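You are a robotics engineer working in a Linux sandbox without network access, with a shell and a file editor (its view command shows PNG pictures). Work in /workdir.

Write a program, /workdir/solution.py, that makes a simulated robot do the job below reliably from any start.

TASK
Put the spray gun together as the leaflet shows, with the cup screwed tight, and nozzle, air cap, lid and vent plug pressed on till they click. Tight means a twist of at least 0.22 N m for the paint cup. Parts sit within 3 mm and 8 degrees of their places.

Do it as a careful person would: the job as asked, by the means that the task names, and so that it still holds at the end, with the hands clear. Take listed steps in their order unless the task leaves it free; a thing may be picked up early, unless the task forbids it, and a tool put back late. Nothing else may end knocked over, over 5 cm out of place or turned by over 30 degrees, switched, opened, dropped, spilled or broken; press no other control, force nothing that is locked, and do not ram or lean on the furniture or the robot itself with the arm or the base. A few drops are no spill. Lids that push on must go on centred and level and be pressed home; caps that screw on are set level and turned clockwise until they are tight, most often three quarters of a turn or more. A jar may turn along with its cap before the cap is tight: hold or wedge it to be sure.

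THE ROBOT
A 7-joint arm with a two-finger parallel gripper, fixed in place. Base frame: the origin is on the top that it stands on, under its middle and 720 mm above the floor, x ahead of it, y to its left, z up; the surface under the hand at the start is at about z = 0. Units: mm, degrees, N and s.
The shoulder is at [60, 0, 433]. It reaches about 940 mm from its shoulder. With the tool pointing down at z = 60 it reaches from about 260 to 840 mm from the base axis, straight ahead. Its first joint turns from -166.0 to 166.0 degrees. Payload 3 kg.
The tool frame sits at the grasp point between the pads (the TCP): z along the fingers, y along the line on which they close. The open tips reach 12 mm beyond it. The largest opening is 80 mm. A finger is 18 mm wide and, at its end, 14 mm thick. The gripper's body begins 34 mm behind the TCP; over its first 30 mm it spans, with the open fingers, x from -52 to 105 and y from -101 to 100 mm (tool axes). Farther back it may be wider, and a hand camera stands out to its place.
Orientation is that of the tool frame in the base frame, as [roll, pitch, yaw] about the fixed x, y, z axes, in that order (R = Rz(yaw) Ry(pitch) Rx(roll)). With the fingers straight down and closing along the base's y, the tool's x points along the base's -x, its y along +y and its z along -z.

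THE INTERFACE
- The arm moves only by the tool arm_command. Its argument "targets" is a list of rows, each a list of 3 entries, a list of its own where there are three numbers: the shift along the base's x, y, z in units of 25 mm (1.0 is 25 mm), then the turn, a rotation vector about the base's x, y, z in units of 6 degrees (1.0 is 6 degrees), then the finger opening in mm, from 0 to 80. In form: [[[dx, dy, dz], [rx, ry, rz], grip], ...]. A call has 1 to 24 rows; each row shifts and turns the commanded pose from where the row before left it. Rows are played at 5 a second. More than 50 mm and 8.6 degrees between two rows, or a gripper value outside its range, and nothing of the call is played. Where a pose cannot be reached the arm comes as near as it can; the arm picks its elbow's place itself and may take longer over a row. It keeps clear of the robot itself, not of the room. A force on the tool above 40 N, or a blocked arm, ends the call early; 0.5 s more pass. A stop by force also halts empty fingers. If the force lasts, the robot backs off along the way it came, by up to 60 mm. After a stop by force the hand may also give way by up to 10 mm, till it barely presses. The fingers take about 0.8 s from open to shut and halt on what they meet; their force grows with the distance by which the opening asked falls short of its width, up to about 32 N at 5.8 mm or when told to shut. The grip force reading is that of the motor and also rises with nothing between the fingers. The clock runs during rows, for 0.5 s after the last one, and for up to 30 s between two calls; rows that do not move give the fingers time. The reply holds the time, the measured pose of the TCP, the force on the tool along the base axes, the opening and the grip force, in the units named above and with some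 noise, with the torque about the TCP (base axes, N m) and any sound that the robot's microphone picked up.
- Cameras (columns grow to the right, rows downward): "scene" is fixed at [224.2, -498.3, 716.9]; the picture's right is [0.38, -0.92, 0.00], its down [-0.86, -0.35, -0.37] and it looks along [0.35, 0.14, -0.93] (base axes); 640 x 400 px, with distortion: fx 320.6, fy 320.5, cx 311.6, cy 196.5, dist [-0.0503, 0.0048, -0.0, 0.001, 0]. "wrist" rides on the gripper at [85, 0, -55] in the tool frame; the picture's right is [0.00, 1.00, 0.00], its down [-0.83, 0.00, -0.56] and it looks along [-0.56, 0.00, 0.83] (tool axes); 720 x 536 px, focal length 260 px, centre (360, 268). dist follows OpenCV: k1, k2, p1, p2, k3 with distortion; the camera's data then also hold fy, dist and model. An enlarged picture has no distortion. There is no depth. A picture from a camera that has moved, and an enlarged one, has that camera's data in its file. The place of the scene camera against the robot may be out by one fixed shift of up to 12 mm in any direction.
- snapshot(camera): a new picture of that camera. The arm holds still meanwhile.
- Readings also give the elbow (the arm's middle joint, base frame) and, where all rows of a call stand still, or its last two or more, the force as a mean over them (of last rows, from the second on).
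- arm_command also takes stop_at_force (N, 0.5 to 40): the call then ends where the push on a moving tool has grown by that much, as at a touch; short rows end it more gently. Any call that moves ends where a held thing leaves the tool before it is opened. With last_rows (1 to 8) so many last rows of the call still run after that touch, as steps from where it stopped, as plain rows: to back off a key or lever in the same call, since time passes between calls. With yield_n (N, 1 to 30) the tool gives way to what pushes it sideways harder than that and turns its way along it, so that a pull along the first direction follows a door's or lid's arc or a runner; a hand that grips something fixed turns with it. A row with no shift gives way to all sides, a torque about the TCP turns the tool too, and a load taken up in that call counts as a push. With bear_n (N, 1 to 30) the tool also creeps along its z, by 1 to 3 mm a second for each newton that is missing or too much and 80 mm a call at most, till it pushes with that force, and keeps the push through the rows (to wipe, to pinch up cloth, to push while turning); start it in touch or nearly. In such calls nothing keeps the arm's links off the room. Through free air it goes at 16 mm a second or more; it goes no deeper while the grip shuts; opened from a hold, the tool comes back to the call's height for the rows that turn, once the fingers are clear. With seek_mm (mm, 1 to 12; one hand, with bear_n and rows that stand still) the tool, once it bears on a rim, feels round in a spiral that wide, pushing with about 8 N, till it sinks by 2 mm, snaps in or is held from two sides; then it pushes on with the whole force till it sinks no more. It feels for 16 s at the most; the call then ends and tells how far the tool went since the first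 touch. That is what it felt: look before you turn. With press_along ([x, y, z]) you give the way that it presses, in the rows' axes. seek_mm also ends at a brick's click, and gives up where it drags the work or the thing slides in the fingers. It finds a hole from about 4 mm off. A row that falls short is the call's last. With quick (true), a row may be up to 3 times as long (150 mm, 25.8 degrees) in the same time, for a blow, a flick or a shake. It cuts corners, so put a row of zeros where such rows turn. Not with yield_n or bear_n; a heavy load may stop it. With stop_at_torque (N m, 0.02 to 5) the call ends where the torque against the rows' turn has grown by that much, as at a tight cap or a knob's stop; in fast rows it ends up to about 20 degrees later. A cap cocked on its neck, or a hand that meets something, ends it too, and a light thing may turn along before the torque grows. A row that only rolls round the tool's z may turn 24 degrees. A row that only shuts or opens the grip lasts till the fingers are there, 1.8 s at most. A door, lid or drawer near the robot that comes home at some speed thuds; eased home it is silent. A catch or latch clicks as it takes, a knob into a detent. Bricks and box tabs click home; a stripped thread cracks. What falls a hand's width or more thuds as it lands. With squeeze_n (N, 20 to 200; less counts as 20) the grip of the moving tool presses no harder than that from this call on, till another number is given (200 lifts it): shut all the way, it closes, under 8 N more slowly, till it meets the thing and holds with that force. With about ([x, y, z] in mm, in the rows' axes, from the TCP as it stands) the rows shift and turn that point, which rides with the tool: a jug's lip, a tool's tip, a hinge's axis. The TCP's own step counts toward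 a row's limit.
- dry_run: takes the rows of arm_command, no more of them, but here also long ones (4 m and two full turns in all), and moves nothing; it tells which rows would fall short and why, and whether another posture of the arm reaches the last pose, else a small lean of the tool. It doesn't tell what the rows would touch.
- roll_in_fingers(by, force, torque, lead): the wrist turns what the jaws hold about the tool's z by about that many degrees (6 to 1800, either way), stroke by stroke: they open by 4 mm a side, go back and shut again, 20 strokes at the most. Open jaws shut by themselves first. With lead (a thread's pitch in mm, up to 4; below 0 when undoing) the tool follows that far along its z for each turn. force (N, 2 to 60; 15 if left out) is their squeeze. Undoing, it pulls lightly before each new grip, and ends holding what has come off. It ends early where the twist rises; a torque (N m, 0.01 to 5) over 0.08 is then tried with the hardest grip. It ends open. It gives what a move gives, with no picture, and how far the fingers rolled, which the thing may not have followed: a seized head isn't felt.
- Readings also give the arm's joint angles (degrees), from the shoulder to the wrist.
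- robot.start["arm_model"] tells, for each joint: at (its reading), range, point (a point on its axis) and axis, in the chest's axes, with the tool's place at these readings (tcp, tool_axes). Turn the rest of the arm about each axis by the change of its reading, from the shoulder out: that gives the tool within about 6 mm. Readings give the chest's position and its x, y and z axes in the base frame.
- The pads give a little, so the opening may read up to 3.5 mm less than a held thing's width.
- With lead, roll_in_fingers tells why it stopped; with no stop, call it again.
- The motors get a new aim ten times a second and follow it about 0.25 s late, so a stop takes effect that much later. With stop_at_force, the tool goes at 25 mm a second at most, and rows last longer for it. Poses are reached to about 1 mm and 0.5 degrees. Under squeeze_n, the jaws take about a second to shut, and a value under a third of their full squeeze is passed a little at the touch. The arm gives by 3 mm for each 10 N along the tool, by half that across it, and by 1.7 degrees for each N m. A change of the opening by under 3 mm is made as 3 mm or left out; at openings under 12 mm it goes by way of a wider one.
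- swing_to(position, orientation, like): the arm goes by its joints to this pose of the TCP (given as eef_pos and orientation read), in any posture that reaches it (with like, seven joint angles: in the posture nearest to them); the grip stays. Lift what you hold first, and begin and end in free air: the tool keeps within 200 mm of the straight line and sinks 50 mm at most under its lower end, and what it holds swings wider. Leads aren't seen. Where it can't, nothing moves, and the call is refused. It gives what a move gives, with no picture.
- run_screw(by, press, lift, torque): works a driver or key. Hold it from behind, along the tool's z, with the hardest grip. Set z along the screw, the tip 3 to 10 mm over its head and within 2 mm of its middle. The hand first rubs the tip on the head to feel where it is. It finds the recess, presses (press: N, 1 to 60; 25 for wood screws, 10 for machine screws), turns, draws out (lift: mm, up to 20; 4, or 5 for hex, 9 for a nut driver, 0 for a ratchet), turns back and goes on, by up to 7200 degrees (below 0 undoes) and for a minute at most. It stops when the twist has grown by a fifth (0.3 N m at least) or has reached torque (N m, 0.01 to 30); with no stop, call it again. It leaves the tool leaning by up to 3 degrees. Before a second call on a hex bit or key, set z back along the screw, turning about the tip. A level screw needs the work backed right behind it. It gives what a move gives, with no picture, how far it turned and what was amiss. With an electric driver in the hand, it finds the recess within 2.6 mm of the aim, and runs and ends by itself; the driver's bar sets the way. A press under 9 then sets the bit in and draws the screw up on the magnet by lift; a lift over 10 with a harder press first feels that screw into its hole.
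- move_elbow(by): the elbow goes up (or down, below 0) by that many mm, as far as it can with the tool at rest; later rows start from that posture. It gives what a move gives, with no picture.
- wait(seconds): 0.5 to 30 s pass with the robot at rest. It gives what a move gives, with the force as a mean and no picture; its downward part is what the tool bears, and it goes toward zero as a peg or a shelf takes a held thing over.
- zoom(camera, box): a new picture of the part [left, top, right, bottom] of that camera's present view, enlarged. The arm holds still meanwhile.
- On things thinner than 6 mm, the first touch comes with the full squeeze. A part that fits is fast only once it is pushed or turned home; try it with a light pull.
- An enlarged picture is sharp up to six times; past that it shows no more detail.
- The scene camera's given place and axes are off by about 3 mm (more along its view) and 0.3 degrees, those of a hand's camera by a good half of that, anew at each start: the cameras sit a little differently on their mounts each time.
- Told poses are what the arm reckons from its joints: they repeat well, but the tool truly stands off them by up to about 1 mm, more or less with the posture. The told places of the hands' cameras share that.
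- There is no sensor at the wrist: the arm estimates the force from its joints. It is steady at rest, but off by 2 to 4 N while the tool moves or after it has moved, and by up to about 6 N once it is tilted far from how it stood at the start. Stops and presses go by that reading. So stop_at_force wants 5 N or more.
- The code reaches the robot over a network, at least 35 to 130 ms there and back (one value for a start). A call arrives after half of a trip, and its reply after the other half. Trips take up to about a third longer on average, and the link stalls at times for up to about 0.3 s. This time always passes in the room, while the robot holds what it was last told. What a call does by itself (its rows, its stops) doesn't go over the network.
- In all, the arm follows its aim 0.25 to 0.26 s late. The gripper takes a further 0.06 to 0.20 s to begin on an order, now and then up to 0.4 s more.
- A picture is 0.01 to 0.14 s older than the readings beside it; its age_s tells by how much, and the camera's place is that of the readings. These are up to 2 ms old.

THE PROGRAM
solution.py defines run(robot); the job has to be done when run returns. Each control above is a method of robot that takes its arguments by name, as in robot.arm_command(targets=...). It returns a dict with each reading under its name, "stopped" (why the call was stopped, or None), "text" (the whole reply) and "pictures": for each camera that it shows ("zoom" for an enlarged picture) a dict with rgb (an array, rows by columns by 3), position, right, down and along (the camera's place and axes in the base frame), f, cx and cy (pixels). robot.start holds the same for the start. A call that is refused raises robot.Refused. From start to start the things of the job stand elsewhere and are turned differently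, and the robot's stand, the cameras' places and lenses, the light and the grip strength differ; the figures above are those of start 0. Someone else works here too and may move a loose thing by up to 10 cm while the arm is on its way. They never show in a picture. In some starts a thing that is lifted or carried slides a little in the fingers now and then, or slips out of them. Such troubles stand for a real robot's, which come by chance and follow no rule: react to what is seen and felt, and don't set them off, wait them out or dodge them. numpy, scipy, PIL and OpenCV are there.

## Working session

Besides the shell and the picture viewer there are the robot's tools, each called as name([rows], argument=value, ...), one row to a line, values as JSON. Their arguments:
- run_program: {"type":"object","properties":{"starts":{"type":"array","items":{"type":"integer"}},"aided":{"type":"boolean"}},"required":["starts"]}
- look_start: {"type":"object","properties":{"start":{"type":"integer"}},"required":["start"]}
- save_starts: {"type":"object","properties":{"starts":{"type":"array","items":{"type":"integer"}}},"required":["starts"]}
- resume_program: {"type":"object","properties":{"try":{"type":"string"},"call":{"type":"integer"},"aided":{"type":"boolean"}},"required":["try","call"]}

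Start 0 reads:
clock: 0.0
eef_pos: [402.5, -270.9, 417.8]
orientation: [-180.0, 0.0, -180.0]
ft_force: [0.0, 0.0, 0.0]
wrist_torque: [0.0, 0.0, 0.0]
gripper_width: 79.9
grasp_force: 0.0
joint angles: [4.5, -24.0, -40.3, 139.8, -17.7, 60.2, -24.3]
elbow: [-6.7, -59.0, 747.0]
chest position: [0.0, 0.1, 433.0]
chest axes: [[1.0, 0.0004, 0.0], [-0.0004, 1.0, 0.0], [0.0, 0.0, 1.0]]
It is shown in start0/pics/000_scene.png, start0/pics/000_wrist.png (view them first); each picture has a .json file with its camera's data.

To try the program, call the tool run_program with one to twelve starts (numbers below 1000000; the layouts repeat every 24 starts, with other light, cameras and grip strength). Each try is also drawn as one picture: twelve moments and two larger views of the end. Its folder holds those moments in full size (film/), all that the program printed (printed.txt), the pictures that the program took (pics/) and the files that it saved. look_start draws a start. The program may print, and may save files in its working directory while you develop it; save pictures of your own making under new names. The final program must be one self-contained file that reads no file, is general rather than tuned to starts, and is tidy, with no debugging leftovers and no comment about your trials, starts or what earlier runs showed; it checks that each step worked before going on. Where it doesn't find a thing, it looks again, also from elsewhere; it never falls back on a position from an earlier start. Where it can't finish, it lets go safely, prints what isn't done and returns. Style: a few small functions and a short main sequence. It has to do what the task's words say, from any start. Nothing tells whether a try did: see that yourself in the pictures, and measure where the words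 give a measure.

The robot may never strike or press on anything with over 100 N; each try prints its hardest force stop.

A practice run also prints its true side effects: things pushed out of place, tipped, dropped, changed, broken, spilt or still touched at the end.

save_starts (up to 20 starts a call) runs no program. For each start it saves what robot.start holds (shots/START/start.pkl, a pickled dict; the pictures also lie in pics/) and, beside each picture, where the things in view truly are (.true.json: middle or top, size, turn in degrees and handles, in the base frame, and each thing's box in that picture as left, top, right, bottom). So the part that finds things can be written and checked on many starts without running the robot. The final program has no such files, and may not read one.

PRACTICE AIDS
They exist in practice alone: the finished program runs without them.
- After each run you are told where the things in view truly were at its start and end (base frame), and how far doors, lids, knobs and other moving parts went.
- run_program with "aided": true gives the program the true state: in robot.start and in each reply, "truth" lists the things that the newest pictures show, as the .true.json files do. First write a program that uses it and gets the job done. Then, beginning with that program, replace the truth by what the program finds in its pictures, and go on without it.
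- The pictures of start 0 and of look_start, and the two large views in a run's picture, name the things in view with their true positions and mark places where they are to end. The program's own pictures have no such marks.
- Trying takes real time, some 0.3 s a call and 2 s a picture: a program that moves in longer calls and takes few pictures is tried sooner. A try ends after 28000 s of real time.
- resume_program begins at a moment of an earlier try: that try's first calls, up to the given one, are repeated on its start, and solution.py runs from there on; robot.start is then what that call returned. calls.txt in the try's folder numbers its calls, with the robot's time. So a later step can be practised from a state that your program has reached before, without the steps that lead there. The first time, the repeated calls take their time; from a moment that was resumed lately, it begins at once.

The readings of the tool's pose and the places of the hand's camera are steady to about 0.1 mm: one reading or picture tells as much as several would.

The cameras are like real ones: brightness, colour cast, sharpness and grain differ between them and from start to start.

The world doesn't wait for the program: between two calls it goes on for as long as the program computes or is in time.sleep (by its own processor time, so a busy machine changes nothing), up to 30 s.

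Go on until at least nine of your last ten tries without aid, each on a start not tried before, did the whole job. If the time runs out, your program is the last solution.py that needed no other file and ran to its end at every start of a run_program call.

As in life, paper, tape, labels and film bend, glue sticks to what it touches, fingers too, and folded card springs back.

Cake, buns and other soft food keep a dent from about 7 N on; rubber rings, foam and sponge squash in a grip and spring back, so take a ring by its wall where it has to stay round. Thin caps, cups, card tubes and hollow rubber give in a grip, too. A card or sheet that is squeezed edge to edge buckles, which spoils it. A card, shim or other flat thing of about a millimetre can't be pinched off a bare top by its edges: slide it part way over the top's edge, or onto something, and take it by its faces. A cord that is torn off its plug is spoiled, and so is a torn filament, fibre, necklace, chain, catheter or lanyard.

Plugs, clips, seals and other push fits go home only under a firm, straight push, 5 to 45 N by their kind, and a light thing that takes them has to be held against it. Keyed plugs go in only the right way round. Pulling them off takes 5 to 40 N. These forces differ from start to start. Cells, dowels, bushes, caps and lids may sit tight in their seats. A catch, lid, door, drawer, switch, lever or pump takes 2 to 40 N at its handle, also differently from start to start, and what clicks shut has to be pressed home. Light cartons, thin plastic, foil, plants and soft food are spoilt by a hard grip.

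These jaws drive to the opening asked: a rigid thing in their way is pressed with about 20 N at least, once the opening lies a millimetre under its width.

```bash
cd /workdir; ls -laR . | head -50; cat start0/pics/*.json; nproc; free -g; python3 -c "import cv2, scipy, numpy; print(cv2.__version__, scipy.__version__, numpy.__version__)"; pip list 2>/dev/null
```

```text
.:
total 16
drwxr-xr-x  4 agent agent 4096 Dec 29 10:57 .
drwxr-xr-x 22 root  root  4096 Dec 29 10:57 ..
drwxr-xr-x  2 agent agent 4096 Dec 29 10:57 pics
drwxr-xr-x  3 agent agent 4096 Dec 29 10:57 start0

./pics:
total 8
drwxr-xr-x 2 agent agent 4096 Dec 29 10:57 .
drwxr-xr-x 4 agent agent 4096 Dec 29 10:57 ..

./start0:
total 12
drwxr-xr-x 3 agent agent 4096 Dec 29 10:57 .
drwxr-xr-x 4 agent agent 4096 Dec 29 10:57 ..
drwxr-xr-x 2 agent agent 4096 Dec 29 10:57 pics

./start0/pics:
total 912
drwxr-xr-x 2 agent agent   4096 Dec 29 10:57 .
drwxr-xr-x 3 agent agent   4096 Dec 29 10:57 ..
-rw-r--r-- 1 agent agent    271 Jan  1  1970 000_scene.json
-rw-r--r-- 1 agent agent 404881 Jan  1  1970 000_scene.png
-rw-r--r-- 1 agent agent    193 Jan  1  1970 000_wrist.json
-rw-r--r-- 1 agent agent 510445 Jan  1  1970 000_wrist.png
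{"position": [224.2, -498.3, 716.9], "right": [0.3826, -0.9239, 0.0], "down": [-0.8568, -0.3548, -0.3741], "along": [0.3456, 0.1431, -0.9274], "f": 320.6, "cx": 311.6, "cy": 196.5, "fy": 320.5, "dist": [-0.0503, 0.0048, -0.0, 0.001, 0], "model": "radial", "age_s": 0.081}{"position": [317.6, -271.7, 472.8], "right": [-0.0021, 1.0, 0.0004], "down": [0.8263, 0.0016, 0.5633], "along": [0.5633, 0.0015, -0.8263], "f": 259.6, "cx": 360.0, "cy": 268.0, "age_s": 0.082}2
               total        used        free      shared  buff/cache   available
Mem:               3           0           3           0           0           3
Swap:              0           0           0
4.12.0 1.16.1 2.3.5
```

View /workdir/start0/pics/000_scene.png

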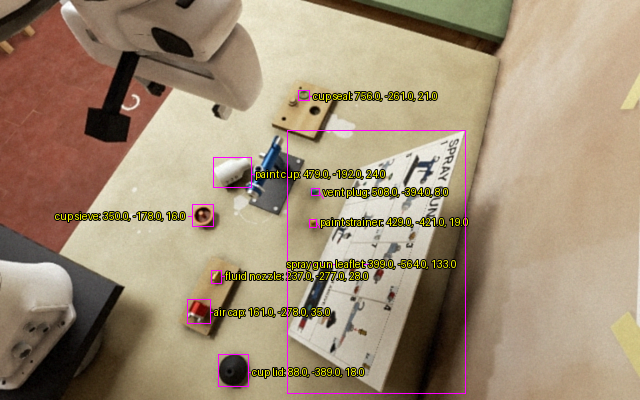

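View /workdir/start0/pics/000_wrist.png

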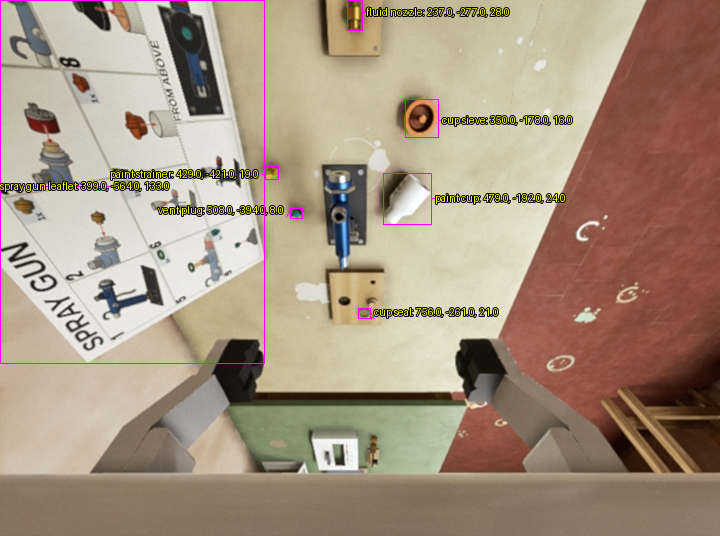

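save_starts(starts=[0,1,2,3,4,5,6,7,8,9,10,11])

```text
shots/0: start.pkl, pics/000_scene.true.json, pics/000_wrist.true.json
shots/1: start.pkl, pics/000_scene.true.json, pics/000_wrist.true.json
shots/2: start.pkl, pics/000_scene.true.json, pics/000_wrist.true.json
shots/3: start.pkl, pics/000_scene.true.json, pics/000_wrist.true.json
shots/4: start.pkl, pics/000_scene.true.json, pics/000_wrist.true.json
shots/5: start.pkl, pics/000_scene.true.json, pics/000_wrist.true.json
shots/6: start.pkl, pics/000_scene.true.json, pics/000_wrist.true.json
shots/7: start.pkl, pics/000_scene.true.json, pics/000_wrist.true.json
shots/8: start.pkl, pics/000_scene.true.json, pics/000_wrist.true.json
shots/9: start.pkl, pics/000_scene.true.json, pics/000_wrist.true.json
shots/10: start.pkl, pics/000_scene.true.json, pics/000_wrist.true.json
shots/11: start.pkl, pics/000_scene.true.json, pics/000_wrist.true.json
```

look_start(start=1)

```text
clock: 0.0
eef_pos: [400.2, 345.5, 413.4]
orientation: [180.0, 0.0, 180.0]
ft_force: [0.0, 0.0, 0.0]
wrist_torque: [0.0, 0.0, 0.0]
gripper_width: 80.1
grasp_force: 0.1
joint angles: [42.1, -9.6, 3.3, 132.3, 0.6, 57.3, 45.0]
elbow: [78.0, 23.2, 757.8]
chest position: [0.1, 0.1, 432.9]
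chest axes: [[1.0, 0.0, 0.0], [0.0, 1.0, 0.0], [0.0, 0.0, 1.0]]
pictures: runs/002_start1/pics/000_scene.png, runs/002_start1/pics/000_wrist.png
```

```bash
cd /workdir; cat shots/0/pics/000_scene.true.json; echo; cat shots/0/pics/000_wrist.true.json; echo; python3 -c "
import pickle
s=pickle.load(open('shots/0/start.pkl','rb'))
for k,v in s.items():
    if k!='pictures': print(k,v)
    else:
        for c,p in v.items(): print(c,{a:(b if a!='rgb' else b.shape) for a,b in p.items()})
"; ls runs runs/*
```

```text
{"time_s": 0.0, "things": [{"name": "paint strainer", "centre": [429.0, -421.0, 19.0], "size": [17.0, 17.0, 38.0], "yaw": -170.0, "tilt": 0, "foot_top_z": [0.0, 38.0], "box": [309, 219, 316, 227]}, {"name": "cup seal", "centre": [756.0, -261.0, 21.0], "size": [28.0, 28.0, 5.0], "yaw": -162.0, "tilt": 0, "foot_top_z": [18.0, 23.0], "box": [298, 90, 309, 100]}, {"name": "cup sieve", "centre": [350.0, -178.0, 16.0], "size": [48.0, 48.0, 32.0], "yaw": 41.0, "tilt": 0, "foot_top_z": [0.0, 32.0], "box": [192, 204, 213, 226]}, {"name": "fluid nozzle", "centre": [237.0, -277.0, 28.0], "size": [19.0, 19.0, 26.0], "yaw": -90.0, "tilt": 90, "foot_top_z": [17.0, 38.0], "box": [211, 270, 221, 283]}, {"name": "air cap", "centre": [161.0, -278.0, 35.0], "size": [34.0, 34.0, 35.0], "yaw": 0.0, "tilt": 90, "foot_top_z": [18.0, 52.0], "box": [187, 299, 210, 323]}, {"name": "paint cup", "centre": [479.0, -192.0, 24.0], "size": [49.0, 50.0, 82.0], "yaw": -36.0, "tilt": 90, "foot_top_z": [0.0, 49.0], "box": [213, 157, 251, 187]}, {"name": "cup lid", "centre": [88.0, -389.0, 18.0], "size": [56.0, 57.0, 36.0], "yaw": -118.0, "tilt": 0, "foot_top_z": [0.0, 36.0], "box": [218, 354, 248, 386]}, {"name": "vent plug", "centre": [508.0, -394.0, 8.0], "size": [16.0, 16.0, 20.0], "yaw": -63.0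, "tilt": 90, "foot_top_z": [0.0, 16.0], "box": [311, 188, 319, 195]}, {"name": "spray gun leaflet", "centre": [399.0, -564.0, 133.0], "size": [420.0, 193.0, 265.0], "yaw": 178.0, "tilt": 0, "foot_top_z": [0.0, 265.0], "box": [287, 130, 465, 393]}]}
{"time_s": 0.0, "things": [{"name": "paint strainer", "centre": [429.0, -421.0, 19.0], "size": [17.0, 17.0, 38.0], "yaw": -170.0, "tilt": 0, "foot_top_z": [0.0, 38.0], "box": [265, 166, 278, 179]}, {"name": "cup seal", "centre": [756.0, -261.0, 21.0], "size": [28.0, 28.0, 5.0], "yaw": -162.0, "tilt": 0, "foot_top_z": [18.0, 23.0], "box": [358, 308, 370, 318]}, {"name": "cup sieve", "centre": [350.0, -178.0, 16.0], "size": [48.0, 48.0, 32.0], "yaw": 41.0, "tilt": 0, "foot_top_z": [0.0, 32.0], "box": [405, 99, 438, 137]}, {"name": "fluid nozzle", "centre": [237.0, -277.0, 28.0], "size": [19.0, 19.0, 26.0], "yaw": -90.0, "tilt": 90, "foot_top_z": [17.0, 38.0], "box": [347, 0, 362, 30]}, {"name": "air cap", "centre": [161.0, -278.0, 35.0], "size": [34.0, 34.0, 35.0], "yaw": 0.0, "tilt": 90, "foot_top_z": [18.0, 52.0]}, {"name": "paint cup", "centre": [479.0, -192.0, 24.0], "size": [49.0, 50.0, 82.0], "yaw": -36.0, "tilt": 90, "foot_top_z": [0.0, 49.0], "box": [383, 173, 431, 224]}, {"name": "cup lid", "centre": [88.0, -389.0, 18.0], "size": [56.0, 57.0, 36.0], "yaw": -118.0, "tilt": 0, "foot_top_z": [0.0, 36.0]}, {"name": "vent plug", "centre": [508.0, -394.0, 8.0], "size": [16.0, 16.0, 20.0], "yaw": -63.0, "tilt": 90, "foot_top_z": [0.0, 16.0], "box": [290, 208, 302, 218]}, {"name": "spray gun leaflet", "centre": [399.0, -564.0, 133.0], "size": [420.0, 193.0, 265.0], "yaw": 178.0, "tilt": 0, "foot_top_z": [0.0, 265.0], "box": [0, 0, 264, 363]}]}
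stopped None
text clock: 0.0
eef_pos: [402.5, -270.9, 417.8]
orientation: [-180.0, 0.0, -180.0]
ft_force: [0.0, 0.0, 0.0]
wrist_torque: [0.0, 0.0, 0.0]
gripper_width: 79.9
grasp_force: 0.0
joint angles: [4.5, -24.0, -40.3, 139.8, -17.7, 60.2, -24.3]
elbow: [-6.7, -59.0, 747.0]
chest position: [0.0, 0.1, 433.0]
chest axes: [[1.0, 0.0004, 0.0], [-0.0004, 1.0, 0.0], [0.0, 0.0, 1.0]]
clock 0.0
eef_pos [402.5, -270.9, 417.8]
orientation [-180.0, 0.0, -180.0]
ft_force [0.0, 0.0, 0.0]
wrist_torque [0.0, 0.0, 0.0]
gripper_width 79.9
grasp_force 0.0
joint angles [4.5, -24.0, -40.3, 139.8, -17.7, 60.2, -24.3]
elbow [-6.7, -59.0, 747.0]
chest position [0.0, 0.1, 433.0]
chest axes [[1.0, 0.0004, 0.0], [-0.0004, 1.0, 0.0], [0.0, 0.0, 1.0]]
scene {'position': array([ 224.2, -498.3,  716.9]), 'right': array([ 0.3826, -0.9239,  0.    ]), 'down': array([-0.8568, -0.3548, -0.3741]), 'along': array([ 0.3456,  0.1431, -0.9274]), 'f': 320.6, 'cx': 311.6, 'cy': 196.5, 'fy': 320.5, 'dist': array([-0.0503,  0.0048, -0.    ,  0.001 ,  0.    ]), 'model': 'radial', 'age_s': 0.081, 'rgb': (400, 640, 3)}
wrist {'position': array([ 317.6, -271.7,  472.8]), 'right': array([-2.1e-03,  1.0e+00,  4.0e-04]), 'down': array([0.8263, 0.0016, 0.5633]), 'along': array([ 0.5633,  0.0015, -0.8263]), 'f': 259.6, 'cx': 360.0, 'cy': 268.0, 'age_s': 0.082, 'rgb': (536, 720, 3)}
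arm_model {'at': [4.49, -24.03, -40.33, 139.75, -17.69, 60.22, -24.33], 'range': [[-164.0, 164.0], [-99.0, 99.0], [-164.0, 164.0], [6.0, 174.0], [-164.0, 164.0], [-33.0, 179.0], [-209.0, 119.0]], 'point': [[60.0, 0.0, 0.0], [60.0, 0.0, 0.0], [-68.3, -10.1, 288.6], [-6.9, -58.8, 314.3], [322.2, -234.9, 191.8], [322.2, -234.9, 191.8], [402.4, -271.2, 84.9]], 'axis': [[0.0, 0.0, 1.0], [-0.0782, 0.9969, 0.0], [-0.406, -0.0319, 0.9133], [0.5297, 0.8062, 0.2636], [0.7911, -0.3574, -0.4965], [0.4116, 0.9114, -0.0003], [0.0001, -0.0003, -1.0]], 'slides': [False, False, False, False, False, False, False], 'tcp': [402.4, -271.2, -15.1], 'tool_axes': [[-1.0, -0.0004, -0.0001], [-0.0004, 1.0, -0.0003], [0.0001, -0.0003, -1.0]]}
runs:
002_start1

runs/002_start1:
pics
```

View /workdir/runs/002_start1/pics/000_scene.png

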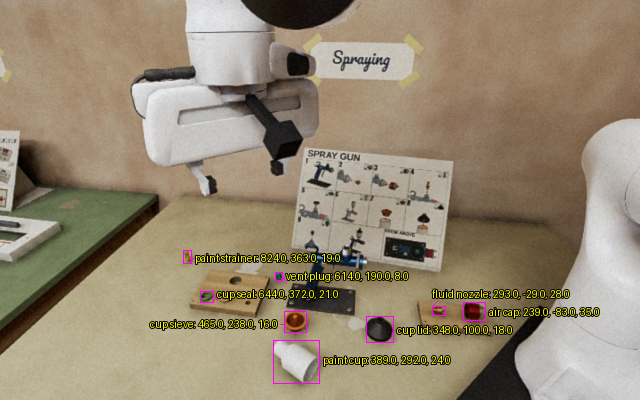

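View /workdir/runs/002_start1/pics/000_wrist.png

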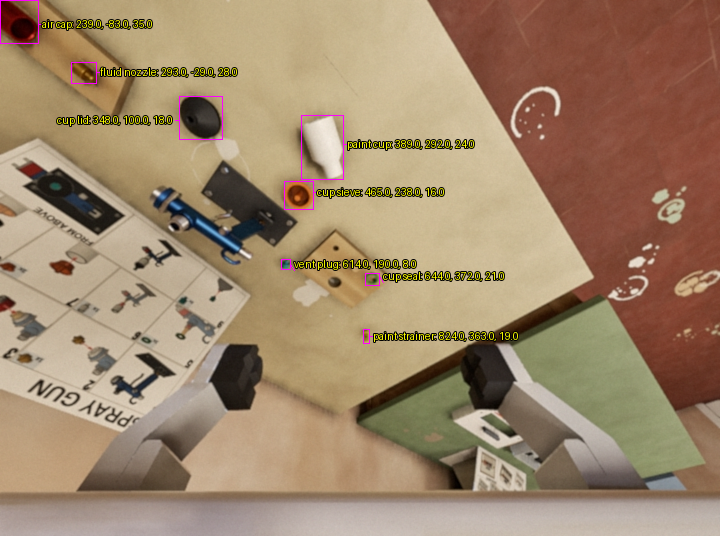

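save_starts(starts=[12,13,14,15,16,17,18,19,20,21,22,23])

```text
shots/12: start.pkl, pics/000_scene.true.json, pics/000_wrist.true.json
shots/13: start.pkl, pics/000_scene.true.json, pics/000_wrist.true.json
shots/14: start.pkl, pics/000_scene.true.json, pics/000_wrist.true.json
shots/15: start.pkl, pics/000_scene.true.json, pics/000_wrist.true.json
shots/16: start.pkl, pics/000_scene.true.json, pics/000_wrist.true.json
shots/17: start.pkl, pics/000_scene.true.json, pics/000_wrist.true.json
shots/18: start.pkl, pics/000_scene.true.json, pics/000_wrist.true.json
shots/19: start.pkl, pics/000_scene.true.json, pics/000_wrist.true.json
shots/20: start.pkl, pics/000_scene.true.json, pics/000_wrist.true.json
shots/21: start.pkl, pics/000_scene.true.json, pics/000_wrist.true.json
shots/22: start.pkl, pics/000_scene.true.json, pics/000_wrist.true.json
shots/23: start.pkl, pics/000_scene.true.json, pics/000_wrist.true.json
```

```bash
cd /workdir; mkdir -p dev tmp; cat > dev/sheet.py <<'E'
import pickle, numpy as np, cv2, json
for cam in ['scene','wrist']:
  for g in range(4):
    ims=[]
    for i in range(g*6,g*6+6):
        s=pickle.load(open(f'shots/{i}/start.pkl','rb'))
        im=s['pictures'][cam]['rgb'][:,:,::-1].copy()
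        cv2.putText(im,str(i),(5,25),0,0.9,(0,255,255),2)
        ims.append(im)
    cv2.imwrite(f'tmp/{cam}{g}.png',np.vstack([np.hstack(ims[:3]),np.hstack(ims[3:])]))
for i in range(24):
    s=pickle.load(open(f'shots/{i}/start.pkl','rb'))
    p=s['pictures']['scene']
    print(i,s['eef_pos'],s['orientation'],p['position'],p['along'],p['f'],p['rgb'].shape,s['pictures']['wrist']['f'],s['pictures']['wrist']['rgb'].shape, p.get('model'))
    T={}
    for c in ['scene','wrist']:
        for t in json.load(open(f'shots/{i}/pics/000_{c}.true.json'))['things']: T[t['name']]=t
    for n,t in sorted(T.items()): print('    ',n,t['centre'],t['size'],t['yaw'],t['tilt'],t['foot_top_z'])
E
python3 dev/sheet.py
```

```text
0 [402.5, -270.9, 417.8] [-180.0, 0.0, -180.0] [ 224.2 -498.3  716.9] [ 0.3456  0.1431 -0.9274] 320.6 (400, 640, 3) 259.6 (536, 720, 3) radial
     air cap [161.0, -278.0, 35.0] [34.0, 34.0, 35.0] 0.0 90 [18.0, 52.0]
     cup lid [88.0, -389.0, 18.0] [56.0, 57.0, 36.0] -118.0 0 [0.0, 36.0]
     cup seal [756.0, -261.0, 21.0] [28.0, 28.0, 5.0] -162.0 0 [18.0, 23.0]
     cup sieve [350.0, -178.0, 16.0] [48.0, 48.0, 32.0] 41.0 0 [0.0, 32.0]
     fluid nozzle [237.0, -277.0, 28.0] [19.0, 19.0, 26.0] -90.0 90 [17.0, 38.0]
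     paint cup [479.0, -192.0, 24.0] [49.0, 50.0, 82.0] -36.0 90 [0.0, 49.0]
     paint strainer [429.0, -421.0, 19.0] [17.0, 17.0, 38.0] -170.0 0 [0.0, 38.0]
     spray gun leaflet [399.0, -564.0, 133.0] [420.0, 193.0, 265.0] 178.0 0 [0.0, 265.0]
     vent plug [508.0, -394.0, 8.0] [16.0, 16.0, 20.0] -63.0 90 [0.0, 16.0]
1 [400.2, 345.5, 413.4] [180.0, 0.0, 180.0] [ 58.6 493.7 562.5] [ 0.715  -0.5267 -0.4596] 309.9 (400, 640, 3) 259.6 (536, 720, 3) radial
     air cap [239.0, -83.0, 35.0] [34.0, 34.0, 35.0] 45.0 90 [18.0, 52.0]
     cup lid [348.0, 100.0, 18.0] [56.0, 57.0, 36.0] 110.0 0 [0.0, 36.0]
     cup seal [644.0, 372.0, 21.0] [28.0, 28.0, 5.0] -135.0 0 [18.0, 23.0]
     cup sieve [465.0, 238.0, 16.0] [48.0, 48.0, 32.0] -56.0 0 [0.0, 32.0]
     fluid nozzle [293.0, -29.0, 28.0] [19.0, 19.0, 26.0] -45.0 90 [17.0, 38.0]
     paint cup [389.0, 292.0, 24.0] [49.0, 50.0, 82.0] 17.0 90 [0.0, 49.0]
     paint strainer [824.0, 363.0, 19.0] [17.0, 17.0, 38.0] -153.0 0 [0.0, 38.0]
     vent plug [614.0, 190.0, 8.0] [16.0, 16.0, 20.0] 159.0 90 [0.0, 16.0]
2 [425.8, 331.7, 416.2] [180.0, -0.1, -179.9] [ 229.4 -495.   722.4] [ 0.7825  0.4136 -0.4654] 247.3 (400, 640, 3) 259.6 (536, 720, 3) radial
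     air cap [310.0, -83.0, 35.0] [34.0, 34.0, 35.0] 45.0 90 [18.0, 52.0]
     cup lid [437.0, -163.0, 18.0] [56.0, 57.0, 36.0] -120.0 0 [0.0, 36.0]
     cup seal [681.0, 337.0, 29.0] [28.0, 28.0, 5.0] -135.0 0 [26.0, 31.0]
     cup sieve [414.0, 68.0, 16.0] [48.0, 48.0, 32.0] -171.0 0 [0.0, 32.0]
     fluid nozzle [364.0, -29.0, 28.0] [19.0, 19.0, 26.0] -45.0 90 [17.0, 38.0]
     paint cup [595.0, 267.0, 24.0] [49.0, 50.0, 82.0] -24.0 90 [0.0, 49.0]
     paint strainer [623.0, 392.0, 19.0] [17.0, 17.0, 38.0] 113.0 0 [0.0, 38.0]
     vent plug [418.0, 178.0, 8.0] [16.0, 16.0, 20.0] 150.0 90 [-1.0, 17.0]
3 [434.3, -75.6, 421.3] [180.0, 0.0, -180.0] [403.1 493.6 718.3] [ 0.2635 -0.5297 -0.8062] 272.2 (400, 640, 3) 259.6 (536, 720, 3) radial
     air cap [740.0, 278.0, 35.0] [34.0, 34.0, 35.0] 180.0 90 [18.0, 52.0]
     cup lid [493.0, 409.0, 18.0] [56.0, 57.0, 36.0] -134.0 0 [0.0, 36.0]
     cup seal [228.0, 262.0, 21.0] [28.0, 28.0, 5.0] -2.0 0 [18.0, 23.0]
     cup sieve [641.0, 137.0, 16.0] [48.0, 48.0, 32.0] 41.0 0 [0.0, 32.0]
     fluid nozzle [663.0, 277.0, 28.0] [19.0, 19.0, 26.0] 90.0 90 [17.0, 38.0]
     paint cup [368.0, 138.0, 24.0] [49.0, 50.0, 82.0] -164.0 90 [0.0, 49.0]
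     paint strainer [405.0, 463.0, 19.0] [17.0, 17.0, 38.0] -1.0 0 [0.0, 38.0]
     vent plug [212.0, 414.0, 8.0] [16.0, 16.0, 20.0] -109.0 90 [0.0, 16.0]
4 [438.6, -207.8, 340.1] [-179.9, 0.0, -179.6] [217.7 639.9 721.9] [-0.1873 -0.8395 -0.51  ] 316.7 (400, 640, 3) 259.6 (536, 720, 3) radial
     air cap [261.0, -178.0, 35.0] [34.0, 34.0, 35.0] 0.0 90 [18.0, 52.0]
     cup lid [573.0, -68.0, 18.0] [56.0, 57.0, 36.0] -37.0 0 [0.0, 36.0]
     cup seal [777.0, -171.0, 21.0] [28.0, 28.0, 5.0] 176.0 0 [18.0, 23.0]
     cup sieve [325.0, -265.0, 16.0] [48.0, 48.0, 32.0] 149.0 0 [0.0, 32.0]
     fluid nozzle [337.0, -177.0, 28.0] [19.0, 19.0, 26.0] -90.0 90 [17.0, 38.0]
     paint cup [865.0, 58.0, 24.0] [49.0, 50.0, 82.0] -95.0 90 [0.0, 49.0]
     paint strainer [873.0, -251.0, 19.0] [17.0, 17.0, 38.0] -112.0 0 [0.0, 38.0]
     spray gun leaflet [550.0, -489.0, 133.0] [420.0, 193.0, 265.0] 177.0 0 [0.0, 265.0]
     vent plug [580.0, -264.0, 8.0] [16.0, 16.0, 20.0] 64.0 90 [0.0, 16.0]
5 [478.6, -3.0, 413.7] [180.0, 0.0, 180.0] [  60.4 -646.3  723.4] [ 0.8716  0.3105 -0.3794] 297.6 (400, 640, 3) 259.6 (536, 720, 3) radial
     air cap [720.0, -326.0, 35.0] [34.0, 34.0, 35.0] 135.0 90 [18.0, 52.0]
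     cup lid [644.0, -110.0, 18.0] [56.0, 57.0, 36.0] 179.0 0 [0.0, 36.0]
     cup seal [299.0, 45.0, 29.0] [28.0, 28.0, 5.0] -45.0 0 [26.0, 31.0]
     cup sieve [438.0, -160.0, 16.0] [48.0, 48.0, 32.0] -112.0 0 [0.0, 32.0]
     fluid nozzle [665.0, -273.0, 28.0] [19.0, 19.0, 26.0] 45.0 90 [17.0, 38.0]
     paint cup [460.0, 147.0, 24.0] [49.0, 50.0, 82.0] -150.0 90 [0.0, 49.0]
     paint strainer [362.0, 204.0, 19.0] [17.0, 17.0, 38.0] 109.0 0 [0.0, 38.0]
     spray gun leaflet [772.0, 76.0, 133.0] [420.0, 193.0, 265.0] -49.0 0 [0.0, 265.0]
     vent plug [500.0, 53.0, 8.0] [16.0, 16.0, 20.0] -30.0 90 [0.0, 16.0]
6 [344.3, 341.3, 352.1] [179.9, 0.0, -180.0] [  47.  -642.4  719.2] [-0.2463  0.6336 -0.7334] 289.5 (400, 640, 3) 259.6 (536, 720, 3) radial
     air cap [680.0, 508.0, 35.0] [34.0, 34.0, 35.0] -135.0 90 [18.0, 52.0]
     cup lid [620.0, 612.0, 18.0] [56.0, 57.0, 36.0] -145.0 0 [0.0, 36.0]
     cup seal [345.0, 115.0, 21.0] [28.0, 28.0, 5.0] 50.0 0 [18.0, 23.0]
     cup sieve [517.0, 486.0, 16.0] [48.0, 48.0, 32.0] 105.0 0 [0.0, 32.0]
     fluid nozzle [626.0, 453.0, 28.0] [19.0, 19.0, 26.0] 135.0 90 [17.0, 38.0]
     paint cup [383.0, 434.0, 24.0] [49.0, 50.0, 82.0] -14.0 90 [0.0, 49.0]
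     paint strainer [575.0, 101.0, 19.0] [17.0, 17.0, 38.0] -13.0 0 [0.0, 38.0]
     spray gun leaflet [188.0, 478.0, 133.0] [420.0, 193.0, 265.0] 46.0 0 [0.0, 265.0]
     vent plug [342.0, 190.0, 8.0] [16.0, 16.0, 20.0] 61.0 90 [0.0, 16.0]
7 [247.0, 499.2, 318.7] [180.0, 0.0, -180.0] [ 223.8 -640.3  562. ] [ 0.3156  0.8061 -0.5005] 300.6 (400, 640, 3) 259.6 (536, 720, 3) radial
     air cap [278.0, 260.0, 35.0] [34.0, 34.0, 35.0] 90.0 90 [18.0, 52.0]
     cup lid [363.0, 151.0, 18.0] [56.0, 57.0, 36.0] 158.0 0 [0.0, 36.0]
     cup seal [243.0, 798.0, 25.0] [28.0, 28.0, 5.0] -95.0 19 [18.0, 32.0]
     cup sieve [163.0, 563.0, 16.0] [48.0, 48.0, 32.0] -102.0 0 [0.0, 32.0]
     fluid nozzle [278.0, 337.0, 28.0] [19.0, 19.0, 26.0] 0.0 90 [17.0, 38.0]
     paint cup [205.0, 452.0, 24.0] [49.0, 50.0, 82.0] -161.0 90 [0.0, 49.0]
     paint strainer [406.0, 561.0, 19.0] [17.0, 17.0, 38.0] 10.0 0 [0.0, 38.0]
     spray gun leaflet [585.0, 497.0, 133.0] [420.0, 193.0, 265.0] -98.0 0 [0.0, 265.0]
     vent plug [343.0, 708.0, 8.0] [16.0, 16.0, 20.0] 172.0 90 [0.0, 16.0]
8 [-160.6, 429.3, 335.8] [-180.0, 0.0, -180.0] [ 49.9 645.6 716.9] [-0.0117 -0.3689 -0.9294] 323.1 (400, 640, 3) 259.6 (536, 720, 3) radial
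     air cap [326.0, 720.0, 35.0] [34.0, 34.0, 35.0] -135.0 90 [18.0, 52.0]
     cup lid [316.0, 530.0, 18.0] [56.0, 57.0, 36.0] -73.0 0 [0.0, 36.0]
     cup seal [-45.0, 299.0, 29.0] [28.0, 28.0, 5.0] 45.0 0 [26.0, 31.0]
     cup sieve [221.0, 481.0, 16.0] [48.0, 48.0, 32.0] 163.0 0 [0.0, 32.0]
     fluid nozzle [272.0, 665.0, 28.0] [19.0, 19.0, 26.0] 135.0 90 [17.0, 38.0]
     paint cup [-96.0, 489.0, 24.0] [49.0, 50.0, 82.0] 79.0 90 [0.0, 49.0]
     paint strainer [-1.0, 602.0, 19.0] [17.0, 17.0, 38.0] -168.0 0 [0.0, 38.0]
     spray gun leaflet [-105.0, 737.0, 133.0] [420.0, 193.0, 265.0] 42.0 0 [0.0, 265.0]
     vent plug [-166.0, 370.0, 8.0] [16.0, 16.0, 20.0] -150.0 90 [0.0, 16.0]
9 [205.6, 474.0, 353.0] [-180.0, 0.0, -180.0] [396.6 649.2 716.6] [-0.2854 -0.0649 -0.9562] 325.0 (400, 640, 3) 259.6 (536, 720, 3) radial
     air cap [278.0, 260.0, 35.0] [34.0, 34.0, 35.0] 90.0 90 [18.0, 52.0]
     cup lid [133.0, 542.0, 18.0] [56.0, 57.0, 36.0] 105.0 0 [0.0, 36.0]
     cup seal [242.0, 775.0, 21.0] [28.0, 28.0, 5.0] -80.0 0 [18.0, 23.0]
     cup sieve [296.0, 421.0, 16.0] [48.0, 48.0, 32.0] -98.0 0 [0.0, 32.0]
     fluid nozzle [277.0, 337.0, 28.0] [19.0, 19.0, 26.0] 0.0 90 [17.0, 38.0]
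     paint cup [409.0, 591.0, 24.0] [49.0, 50.0, 82.0] 75.0 90 [0.0, 49.0]
     paint strainer [372.0, 462.0, 19.0] [17.0, 17.0, 38.0] -107.0 0 [0.0, 38.0]
     vent plug [283.0, 713.0, 8.0] [16.0, 16.0, 20.0] -146.0 90 [-2.0, 17.0]
10 [363.1, -262.4, 410.2] [-180.0, 0.0, -180.0] [ 217.6 -494.6  717.6] [-0.2002  0.455  -0.8677] 298.4 (400, 640, 3) 259.6 (536, 720, 3) radial
     air cap [161.0, -278.0, 35.0] [34.0, 34.0, 35.0] 0.0 90 [18.0, 52.0]
     cup lid [85.0, -349.0, 18.0] [56.0, 57.0, 36.0] -15.0 0 [0.0, 36.0]
     cup seal [759.0, -253.0, 21.0] [28.0, 28.0, 5.0] -158.0 0 [18.0, 23.0]
     cup sieve [127.0, -485.0, 16.0] [48.0, 48.0, 32.0] 135.0 0 [0.0, 32.0]
     fluid nozzle [237.0, -277.0, 28.0] [19.0, 19.0, 26.0] -90.0 90 [17.0, 38.0]
     paint cup [592.0, -180.0, 24.0] [49.0, 50.0, 82.0] 111.0 90 [0.0, 49.0]
     paint strainer [444.0, -173.0, 19.0] [17.0, 17.0, 38.0] -111.0 0 [0.0, 38.0]
     spray gun leaflet [491.0, -528.0, 133.0] [420.0, 193.0, 265.0] 175.0 0 [0.0, 265.0]
     vent plug [529.0, -372.0, 8.0] [16.0, 16.0, 20.0] 29.0 90 [0.0, 16.0]
11 [410.1, 259.6, 403.4] [-180.0, 0.0, 179.9] [ 54.8 491.7 560.8] [ 0.3988 -0.6898 -0.6043] 309.7 (400, 640, 3) 259.6 (536, 720, 3) radial
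     air cap [690.0, 228.0, 35.0] [34.0, 34.0, 35.0] 180.0 90 [18.0, 52.0]
     cup lid [630.0, 328.0, 18.0] [56.0, 57.0, 36.0] 62.0 0 [0.0, 36.0]
     cup seal [92.0, 230.0, 21.0] [28.0, 28.0, 5.0] 20.0 0 [18.0, 23.0]
     cup sieve [806.0, 177.0, 16.0] [48.0, 48.0, 32.0] -65.0 0 [0.0, 32.0]
     fluid nozzle [613.0, 227.0, 28.0] [19.0, 19.0, 26.0] 90.0 90 [17.0, 38.0]
     paint cup [370.0, 374.0, 24.0] [49.0, 50.0, 82.0] 171.0 90 [0.0, 49.0]
     paint strainer [213.0, 352.0, 19.0] [17.0, 17.0, 38.0] 55.0 0 [0.0, 38.0]
     spray gun leaflet [455.0, 541.0, 133.0] [420.0, 193.0, 265.0] -1.0 0 [0.0, 265.0]
     vent plug [277.0, 248.0, 13.0] [16.0, 16.0, 20.0] 162.0 90 [5.0, 21.0]
12 [193.4, 416.8, 392.8] [180.0, 0.0, 180.0] [398.4 498.6 716.2] [-0.13   -0.1095 -0.9854] 290.4 (400, 640, 3) 259.6 (536, 720, 3) radial
     air cap [310.0, -12.0, 35.0] [34.0, 34.0, 35.0] 45.0 90 [18.0, 52.0]
     cup lid [337.0, 271.0, 18.0] [56.0, 57.0, 36.0] 56.0 0 [0.0, 36.0]
     cup seal [652.0, 375.0, 21.0] [28.0, 28.0, 5.0] -125.0 0 [18.0, 23.0]
     cup sieve [273.0, 204.0, 16.0] [48.0, 48.0, 32.0] 164.0 0 [0.0, 32.0]
     fluid nozzle [364.0, 42.0, 28.0] [19.0, 19.0, 26.0] -45.0 90 [17.0, 38.0]
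     paint cup [591.0, 106.0, 24.0] [49.0, 50.0, 82.0] 57.0 90 [0.0, 49.0]
     paint strainer [709.0, 519.0, 19.0] [17.0, 17.0, 38.0] -112.0 0 [0.0, 38.0]
     vent plug [767.0, 305.0, 8.0] [16.0, 16.0, 20.0] 70.0 90 [0.0, 16.0]
13 [557.5, -40.7, 394.5] [-180.0, 0.0, -179.9] [  60.1 -648.4  721.8] [ 0.844   0.1353 -0.5189] 270.0 (400, 640, 3) 259.6 (536, 720, 3) radial
     air cap [680.0, 508.0, 35.0] [34.0, 34.0, 35.0] -135.0 90 [18.0, 52.0]
     cup lid [742.0, 343.0, 18.0] [56.0, 57.0, 36.0] 52.0 0 [0.0, 36.0]
     cup seal [309.0, 87.0, 29.0] [28.0, 28.0, 5.0] 45.0 0 [26.0, 31.0]
     cup sieve [490.0, 412.0, 16.0] [48.0, 48.0, 32.0] 178.0 0 [0.0, 32.0]
     fluid nozzle [626.0, 453.0, 28.0] [19.0, 19.0, 26.0] 135.0 90 [17.0, 38.0]
     paint cup [488.0, 162.0, 24.0] [49.0, 50.0, 82.0] -24.0 90 [0.0, 49.0]
     paint strainer [342.0, -109.0, 19.0] [17.0, 17.0, 38.0] -67.0 0 [0.0, 38.0]
     vent plug [352.0, 350.0, 8.0] [16.0, 16.0, 20.0] 9.0 90 [0.0, 16.0]
14 [342.2, 325.4, 421.9] [-180.0, 0.0, -180.0] [ 407.9 -642.4  563.2] [ 0.6586  0.6352 -0.4035] 258.9 (400, 640, 3) 259.6 (536, 720, 3) radial
     air cap [609.0, 508.0, 35.0] [34.0, 34.0, 35.0] -135.0 90 [18.0, 52.0]
     cup lid [433.0, 524.0, 18.0] [56.0, 57.0, 36.0] -128.0 0 [0.0, 36.0]
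     cup seal [182.0, 74.0, 21.0] [28.0, 28.0, 5.0] 47.0 0 [18.0, 23.0]
     cup sieve [438.0, 171.0, 16.0] [48.0, 48.0, 32.0] 49.0 0 [0.0, 32.0]
     fluid nozzle [555.0, 453.0, 28.0] [19.0, 19.0, 26.0] 135.0 90 [17.0, 38.0]
     paint cup [212.0, 288.0, 24.0] [49.0, 50.0, 82.0] 98.0 90 [0.0, 49.0]
     paint strainer [486.0, 323.0, 19.0] [17.0, 17.0, 38.0] -111.0 0 [0.0, 38.0]
     spray gun leaflet [131.0, 494.0, 133.0] [420.0, 193.0, 265.0] 49.0 0 [0.0, 265.0]
     vent plug [368.0, 214.0, 8.0] [16.0, 16.0, 20.0] -122.0 90 [0.0, 16.0]
15 [289.2, 300.0, 334.8] [-180.0, 0.0, 180.0] [ 226.  -491.3  722.4] [ 0.5024  0.7265 -0.4689] 320.6 (400, 640, 3) 259.6 (536, 720, 3) radial
     air cap [790.0, 128.0, 35.0] [34.0, 34.0, 35.0] 180.0 90 [18.0, 52.0]
     cup lid [590.0, 265.0, 18.0] [56.0, 57.0, 36.0] 15.0 0 [0.0, 36.0]
     cup seal [191.0, 97.0, 21.0] [28.0, 28.0, 5.0] -8.0 0 [18.0, 23.0]
     cup sieve [576.0, 13.0, 16.0] [48.0, 48.0, 32.0] -10.0 0 [0.0, 32.0]
     fluid nozzle [713.0, 127.0, 28.0] [19.0, 19.0, 26.0] 90.0 90 [17.0, 38.0]
     paint cup [487.0, 274.0, 24.0] [49.0, 50.0, 82.0] -178.0 90 [0.0, 49.0]
     paint strainer [387.0, 149.0, 24.0] [17.0, 17.0, 38.0] -13.0 0 [5.0, 43.0]
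     spray gun leaflet [426.0, 443.0, 133.0] [420.0, 193.0, 265.0] -6.0 0 [0.0, 265.0]
     vent plug [493.0, 65.0, 8.0] [16.0, 16.0, 20.0] -74.0 90 [0.0, 16.0]
16 [469.8, 121.6, 399.3] [180.0, 0.0, -180.0] [  57.  -495.7  719.4] [ 0.5859  0.3604 -0.7258] 319.9 (400, 640, 3) 259.6 (536, 720, 3) radial
     air cap [345.0, -48.0, 35.0] [34.0, 34.0, 35.0] 45.0 90 [18.0, 52.0]
     cup lid [521.0, 54.0, 18.0] [56.0, 57.0, 36.0] -17.0 0 [0.0, 36.0]
     cup seal [716.0, 373.0, 29.0] [28.0, 28.0, 5.0] -135.0 0 [26.0, 31.0]
     cup sieve [282.0, 70.0, 16.0] [48.0, 48.0, 32.0] 136.0 0 [0.0, 32.0]
     fluid nozzle [399.0, 7.0, 28.0] [19.0, 19.0, 26.0] -45.0 90 [17.0, 38.0]
     paint cup [805.0, 260.0, 24.0] [49.0, 50.0, 82.0] 96.0 90 [0.0, 49.0]
     paint strainer [643.0, 47.0, 19.0] [17.0, 17.0, 38.0] -34.0 0 [0.0, 38.0]
     vent plug [539.0, 219.0, 8.0] [16.0, 16.0, 20.0] 0.0 90 [-2.0, 18.0]
17 [100.9, -438.9, 352.9] [-179.9, 0.0, 180.0] [ 397.4 -499.2  716.4] [-0.2186  0.0697 -0.9733] 274.6 (400, 640, 3) 259.6 (536, 720, 3) radial
     air cap [437.0, -680.0, 35.0] [34.0, 34.0, 35.0] 135.0 90 [18.0, 52.0]
     cup lid [380.0, -493.0, 18.0] [56.0, 57.0, 36.0] -31.0 0 [0.0, 36.0]
     cup seal [-3.0, -273.0, 21.0] [28.0, 28.0, 5.0] -26.0 0 [18.0, 23.0]
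     cup sieve [288.0, -575.0, 16.0] [48.0, 48.0, 32.0] 165.0 0 [0.0, 32.0]
     fluid nozzle [382.0, -626.0, 28.0] [19.0, 19.0, 26.0] 45.0 90 [17.0, 38.0]
     paint cup [27.0, -472.0, 24.0] [49.0, 50.0, 82.0] -55.0 90 [0.0, 49.0]
     paint strainer [210.0, -390.0, 24.0] [17.0, 17.0, 38.0] -62.0 0 [5.0, 43.0]
     vent plug [78.0, -179.0, 8.0] [16.0, 16.0, 20.0] 159.0 90 [0.0, 16.0]
18 [458.9, -46.9, 361.2] [180.0, 0.1, 180.0] [  51.  -491.9  719.2] [ 0.0796  0.6782 -0.7305] 307.7 (400, 640, 3) 259.6 (536, 720, 3) radial
     air cap [310.0, 58.0, 35.0] [34.0, 34.0, 35.0] 45.0 90 [18.0, 52.0]
     cup lid [345.0, 292.0, 18.0] [56.0, 57.0, 36.0] -46.0 0 [0.0, 36.0]
     cup seal [752.0, 474.0, 21.0] [28.0, 28.0, 5.0] -126.0 0 [18.0, 23.0]
     cup sieve [416.0, -54.0, 16.0] [48.0, 48.0, 32.0] -115.0 0 [0.0, 32.0]
     fluid nozzle [364.0, 113.0, 28.0] [19.0, 19.0, 26.0] -45.0 90 [17.0, 38.0]
     paint cup [467.0, 270.0, 24.0] [49.0, 50.0, 82.0] -138.0 90 [0.0, 49.0]
     paint strainer [600.0, 216.0, 19.0] [17.0, 17.0, 38.0] -156.0 0 [0.0, 38.0]
     spray gun leaflet [760.0, 114.0, 133.0] [420.0, 193.0, 265.0] -127.0 0 [0.0, 265.0]
     vent plug [693.0, 297.0, 8.0] [16.0, 16.0, 20.0] -59.0 90 [0.0, 16.0]
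19 [166.7, 344.7, 378.2] [180.0, 0.0, 180.0] [ 400.5 -489.   723.3] [ 0.0468  0.9182 -0.3934] 317.2 (400, 640, 3) 259.6 (536, 720, 3) radial
     air cap [790.0, 228.0, 35.0] [34.0, 34.0, 35.0] 180.0 90 [18.0, 52.0]
     cup lid [619.0, 174.0, 18.0] [56.0, 57.0, 36.0] 30.0 0 [0.0, 36.0]
     cup seal [230.0, 193.0, 29.0] [28.0, 28.0, 5.0] 0.0 0 [26.0, 31.0]
     cup sieve [722.0, 161.0, 16.0] [48.0, 48.0, 32.0] 4.0 0 [0.0, 32.0]
     fluid nozzle [713.0, 227.0, 28.0] [19.0, 19.0, 26.0] 90.0 90 [17.0, 38.0]
     paint cup [371.0, 372.0, 24.0] [49.0, 50.0, 82.0] 118.0 90 [0.0, 49.0]
     paint strainer [394.0, 242.0, 24.0] [17.0, 17.0, 38.0] -92.0 0 [5.0, 43.0]
     vent plug [159.0, 155.0, 8.0] [16.0, 16.0, 20.0] -61.0 90 [0.0, 16.0]
20 [463.1, -143.9, 352.1] [179.9, 0.0, 180.0] [ 218.7 -638.8  564.1] [-0.1126  0.9377 -0.3288] 290.4 (400, 640, 3) 259.6 (536, 720, 3) radial
     air cap [790.0, 128.0, 35.0] [34.0, 34.0, 35.0] 180.0 90 [18.0, 52.0]
     cup lid [514.0, 20.0, 18.0] [56.0, 57.0, 36.0] 146.0 0 [0.0, 36.0]
     cup seal [191.0, 105.0, 21.0] [28.0, 28.0, 5.0] 32.0 0 [18.0, 23.0]
     cup sieve [886.0, 69.0, 16.0] [48.0, 48.0, 32.0] -175.0 0 [0.0, 32.0]
     fluid nozzle [713.0, 127.0, 28.0] [19.0, 19.0, 26.0] 90.0 90 [17.0, 38.0]
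     paint cup [374.0, 17.0, 24.0] [49.0, 50.0, 82.0] -82.0 90 [0.0, 49.0]
     paint strainer [496.0, 234.0, 19.0] [17.0, 17.0, 38.0] -9.0 0 [0.0, 38.0]
     vent plug [321.0, 179.0, 8.0] [16.0, 16.0, 20.0] -118.0 90 [0.0, 16.0]
21 [178.1, 345.2, 345.8] [-180.0, 0.0, 179.9] [221.1 498.1 716.2] [ 0.0914 -0.1622 -0.9825] 340.0 (400, 640, 3) 259.6 (536, 720, 3) radial
     air cap [640.0, 278.0, 35.0] [34.0, 34.0, 35.0] 180.0 90 [18.0, 52.0]
     cup lid [739.0, 373.0, 18.0] [56.0, 57.0, 36.0] -23.0 0 [0.0, 36.0]
     cup seal [35.0, 241.0, 21.0] [28.0, 28.0, 5.0] -2.0 0 [18.0, 23.0]
     cup sieve [467.0, 111.0, 16.0] [48.0, 48.0, 32.0] 45.0 0 [0.0, 32.0]
     fluid nozzle [563.0, 277.0, 28.0] [19.0, 19.0, 26.0] 90.0 90 [17.0, 38.0]
     paint cup [295.0, 204.0, 24.0] [49.0, 50.0, 82.0] -6.0 90 [0.0, 49.0]
     paint strainer [456.0, 349.0, 19.0] [17.0, 17.0, 38.0] 17.0 0 [0.0, 38.0]
     spray gun leaflet [343.0, 568.0, 133.0] [420.0, 193.0, 265.0] -11.0 0 [0.0, 265.0]
     vent plug [-14.0, 319.0, 8.0] [16.0, 16.0, 20.0] -151.0 90 [-3.0, 19.0]
22 [266.2, 328.4, 354.1] [-180.0, 0.0, -180.0] [405.2 645.3 718.3] [ 0.4342 -0.3911 -0.8115] 276.0 (400, 640, 3) 259.6 (536, 720, 3) radial
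     air cap [381.0, -12.0, 35.0] [34.0, 34.0, 35.0] 45.0 90 [18.0, 52.0]
     cup lid [389.0, 157.0, 18.0] [56.0, 57.0, 36.0] 132.0 0 [0.0, 36.0]
     cup seal [784.0, 429.0, 21.0] [28.0, 28.0, 5.0] -142.0 0 [18.0, 23.0]
     cup sieve [533.0, -85.0, 16.0] [48.0, 48.0, 32.0] 144.0 0 [0.0, 32.0]
     fluid nozzle [434.0, 42.0, 28.0] [19.0, 19.0, 26.0] -45.0 90 [17.0, 38.0]
     paint cup [641.0, 73.0, 24.0] [49.0, 50.0, 82.0] -133.0 90 [0.0, 49.0]
     paint strainer [528.0, 167.0, 19.0] [17.0, 17.0, 38.0] 82.0 0 [0.0, 38.0]
     vent plug [714.0, 448.0, 8.0] [16.0, 16.0, 20.0] 16.0 90 [0.0, 16.0]
23 [425.5, 75.1, 419.6] [179.9, 0.0, 179.9] [ 59.6 499.4 720.9] [ 0.8003 -0.0436 -0.598 ] 265.7 (400, 640, 3) 259.6 (536, 720, 3) radial
     air cap [790.0, 228.0, 35.0] [34.0, 34.0, 35.0] -180.0 90 [18.0, 52.0]
     cup lid [607.0, 373.0, 18.0] [56.0, 57.0, 36.0] 103.0 0 [0.0, 36.0]
     cup seal [230.0, 193.0, 29.0] [28.0, 28.0, 5.0] 0.0 0 [26.0, 31.0]
     cup sieve [418.0, 341.0, 16.0] [48.0, 48.0, 32.0] -43.0 0 [0.0, 32.0]
     fluid nozzle [713.0, 227.0, 28.0] [19.0, 19.0, 26.0] 90.0 90 [17.0, 38.0]
     paint cup [505.0, 101.0, 24.0] [49.0, 50.0, 82.0] 26.0 90 [0.0, 49.0]
     paint strainer [383.0, 169.0, 19.0] [17.0, 17.0, 38.0] -105.0 0 [0.0, 38.0]
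     vent plug [333.0, 378.0, 8.0] [16.0, 16.0, 20.0] 22.0 90 [0.0, 16.0]
```

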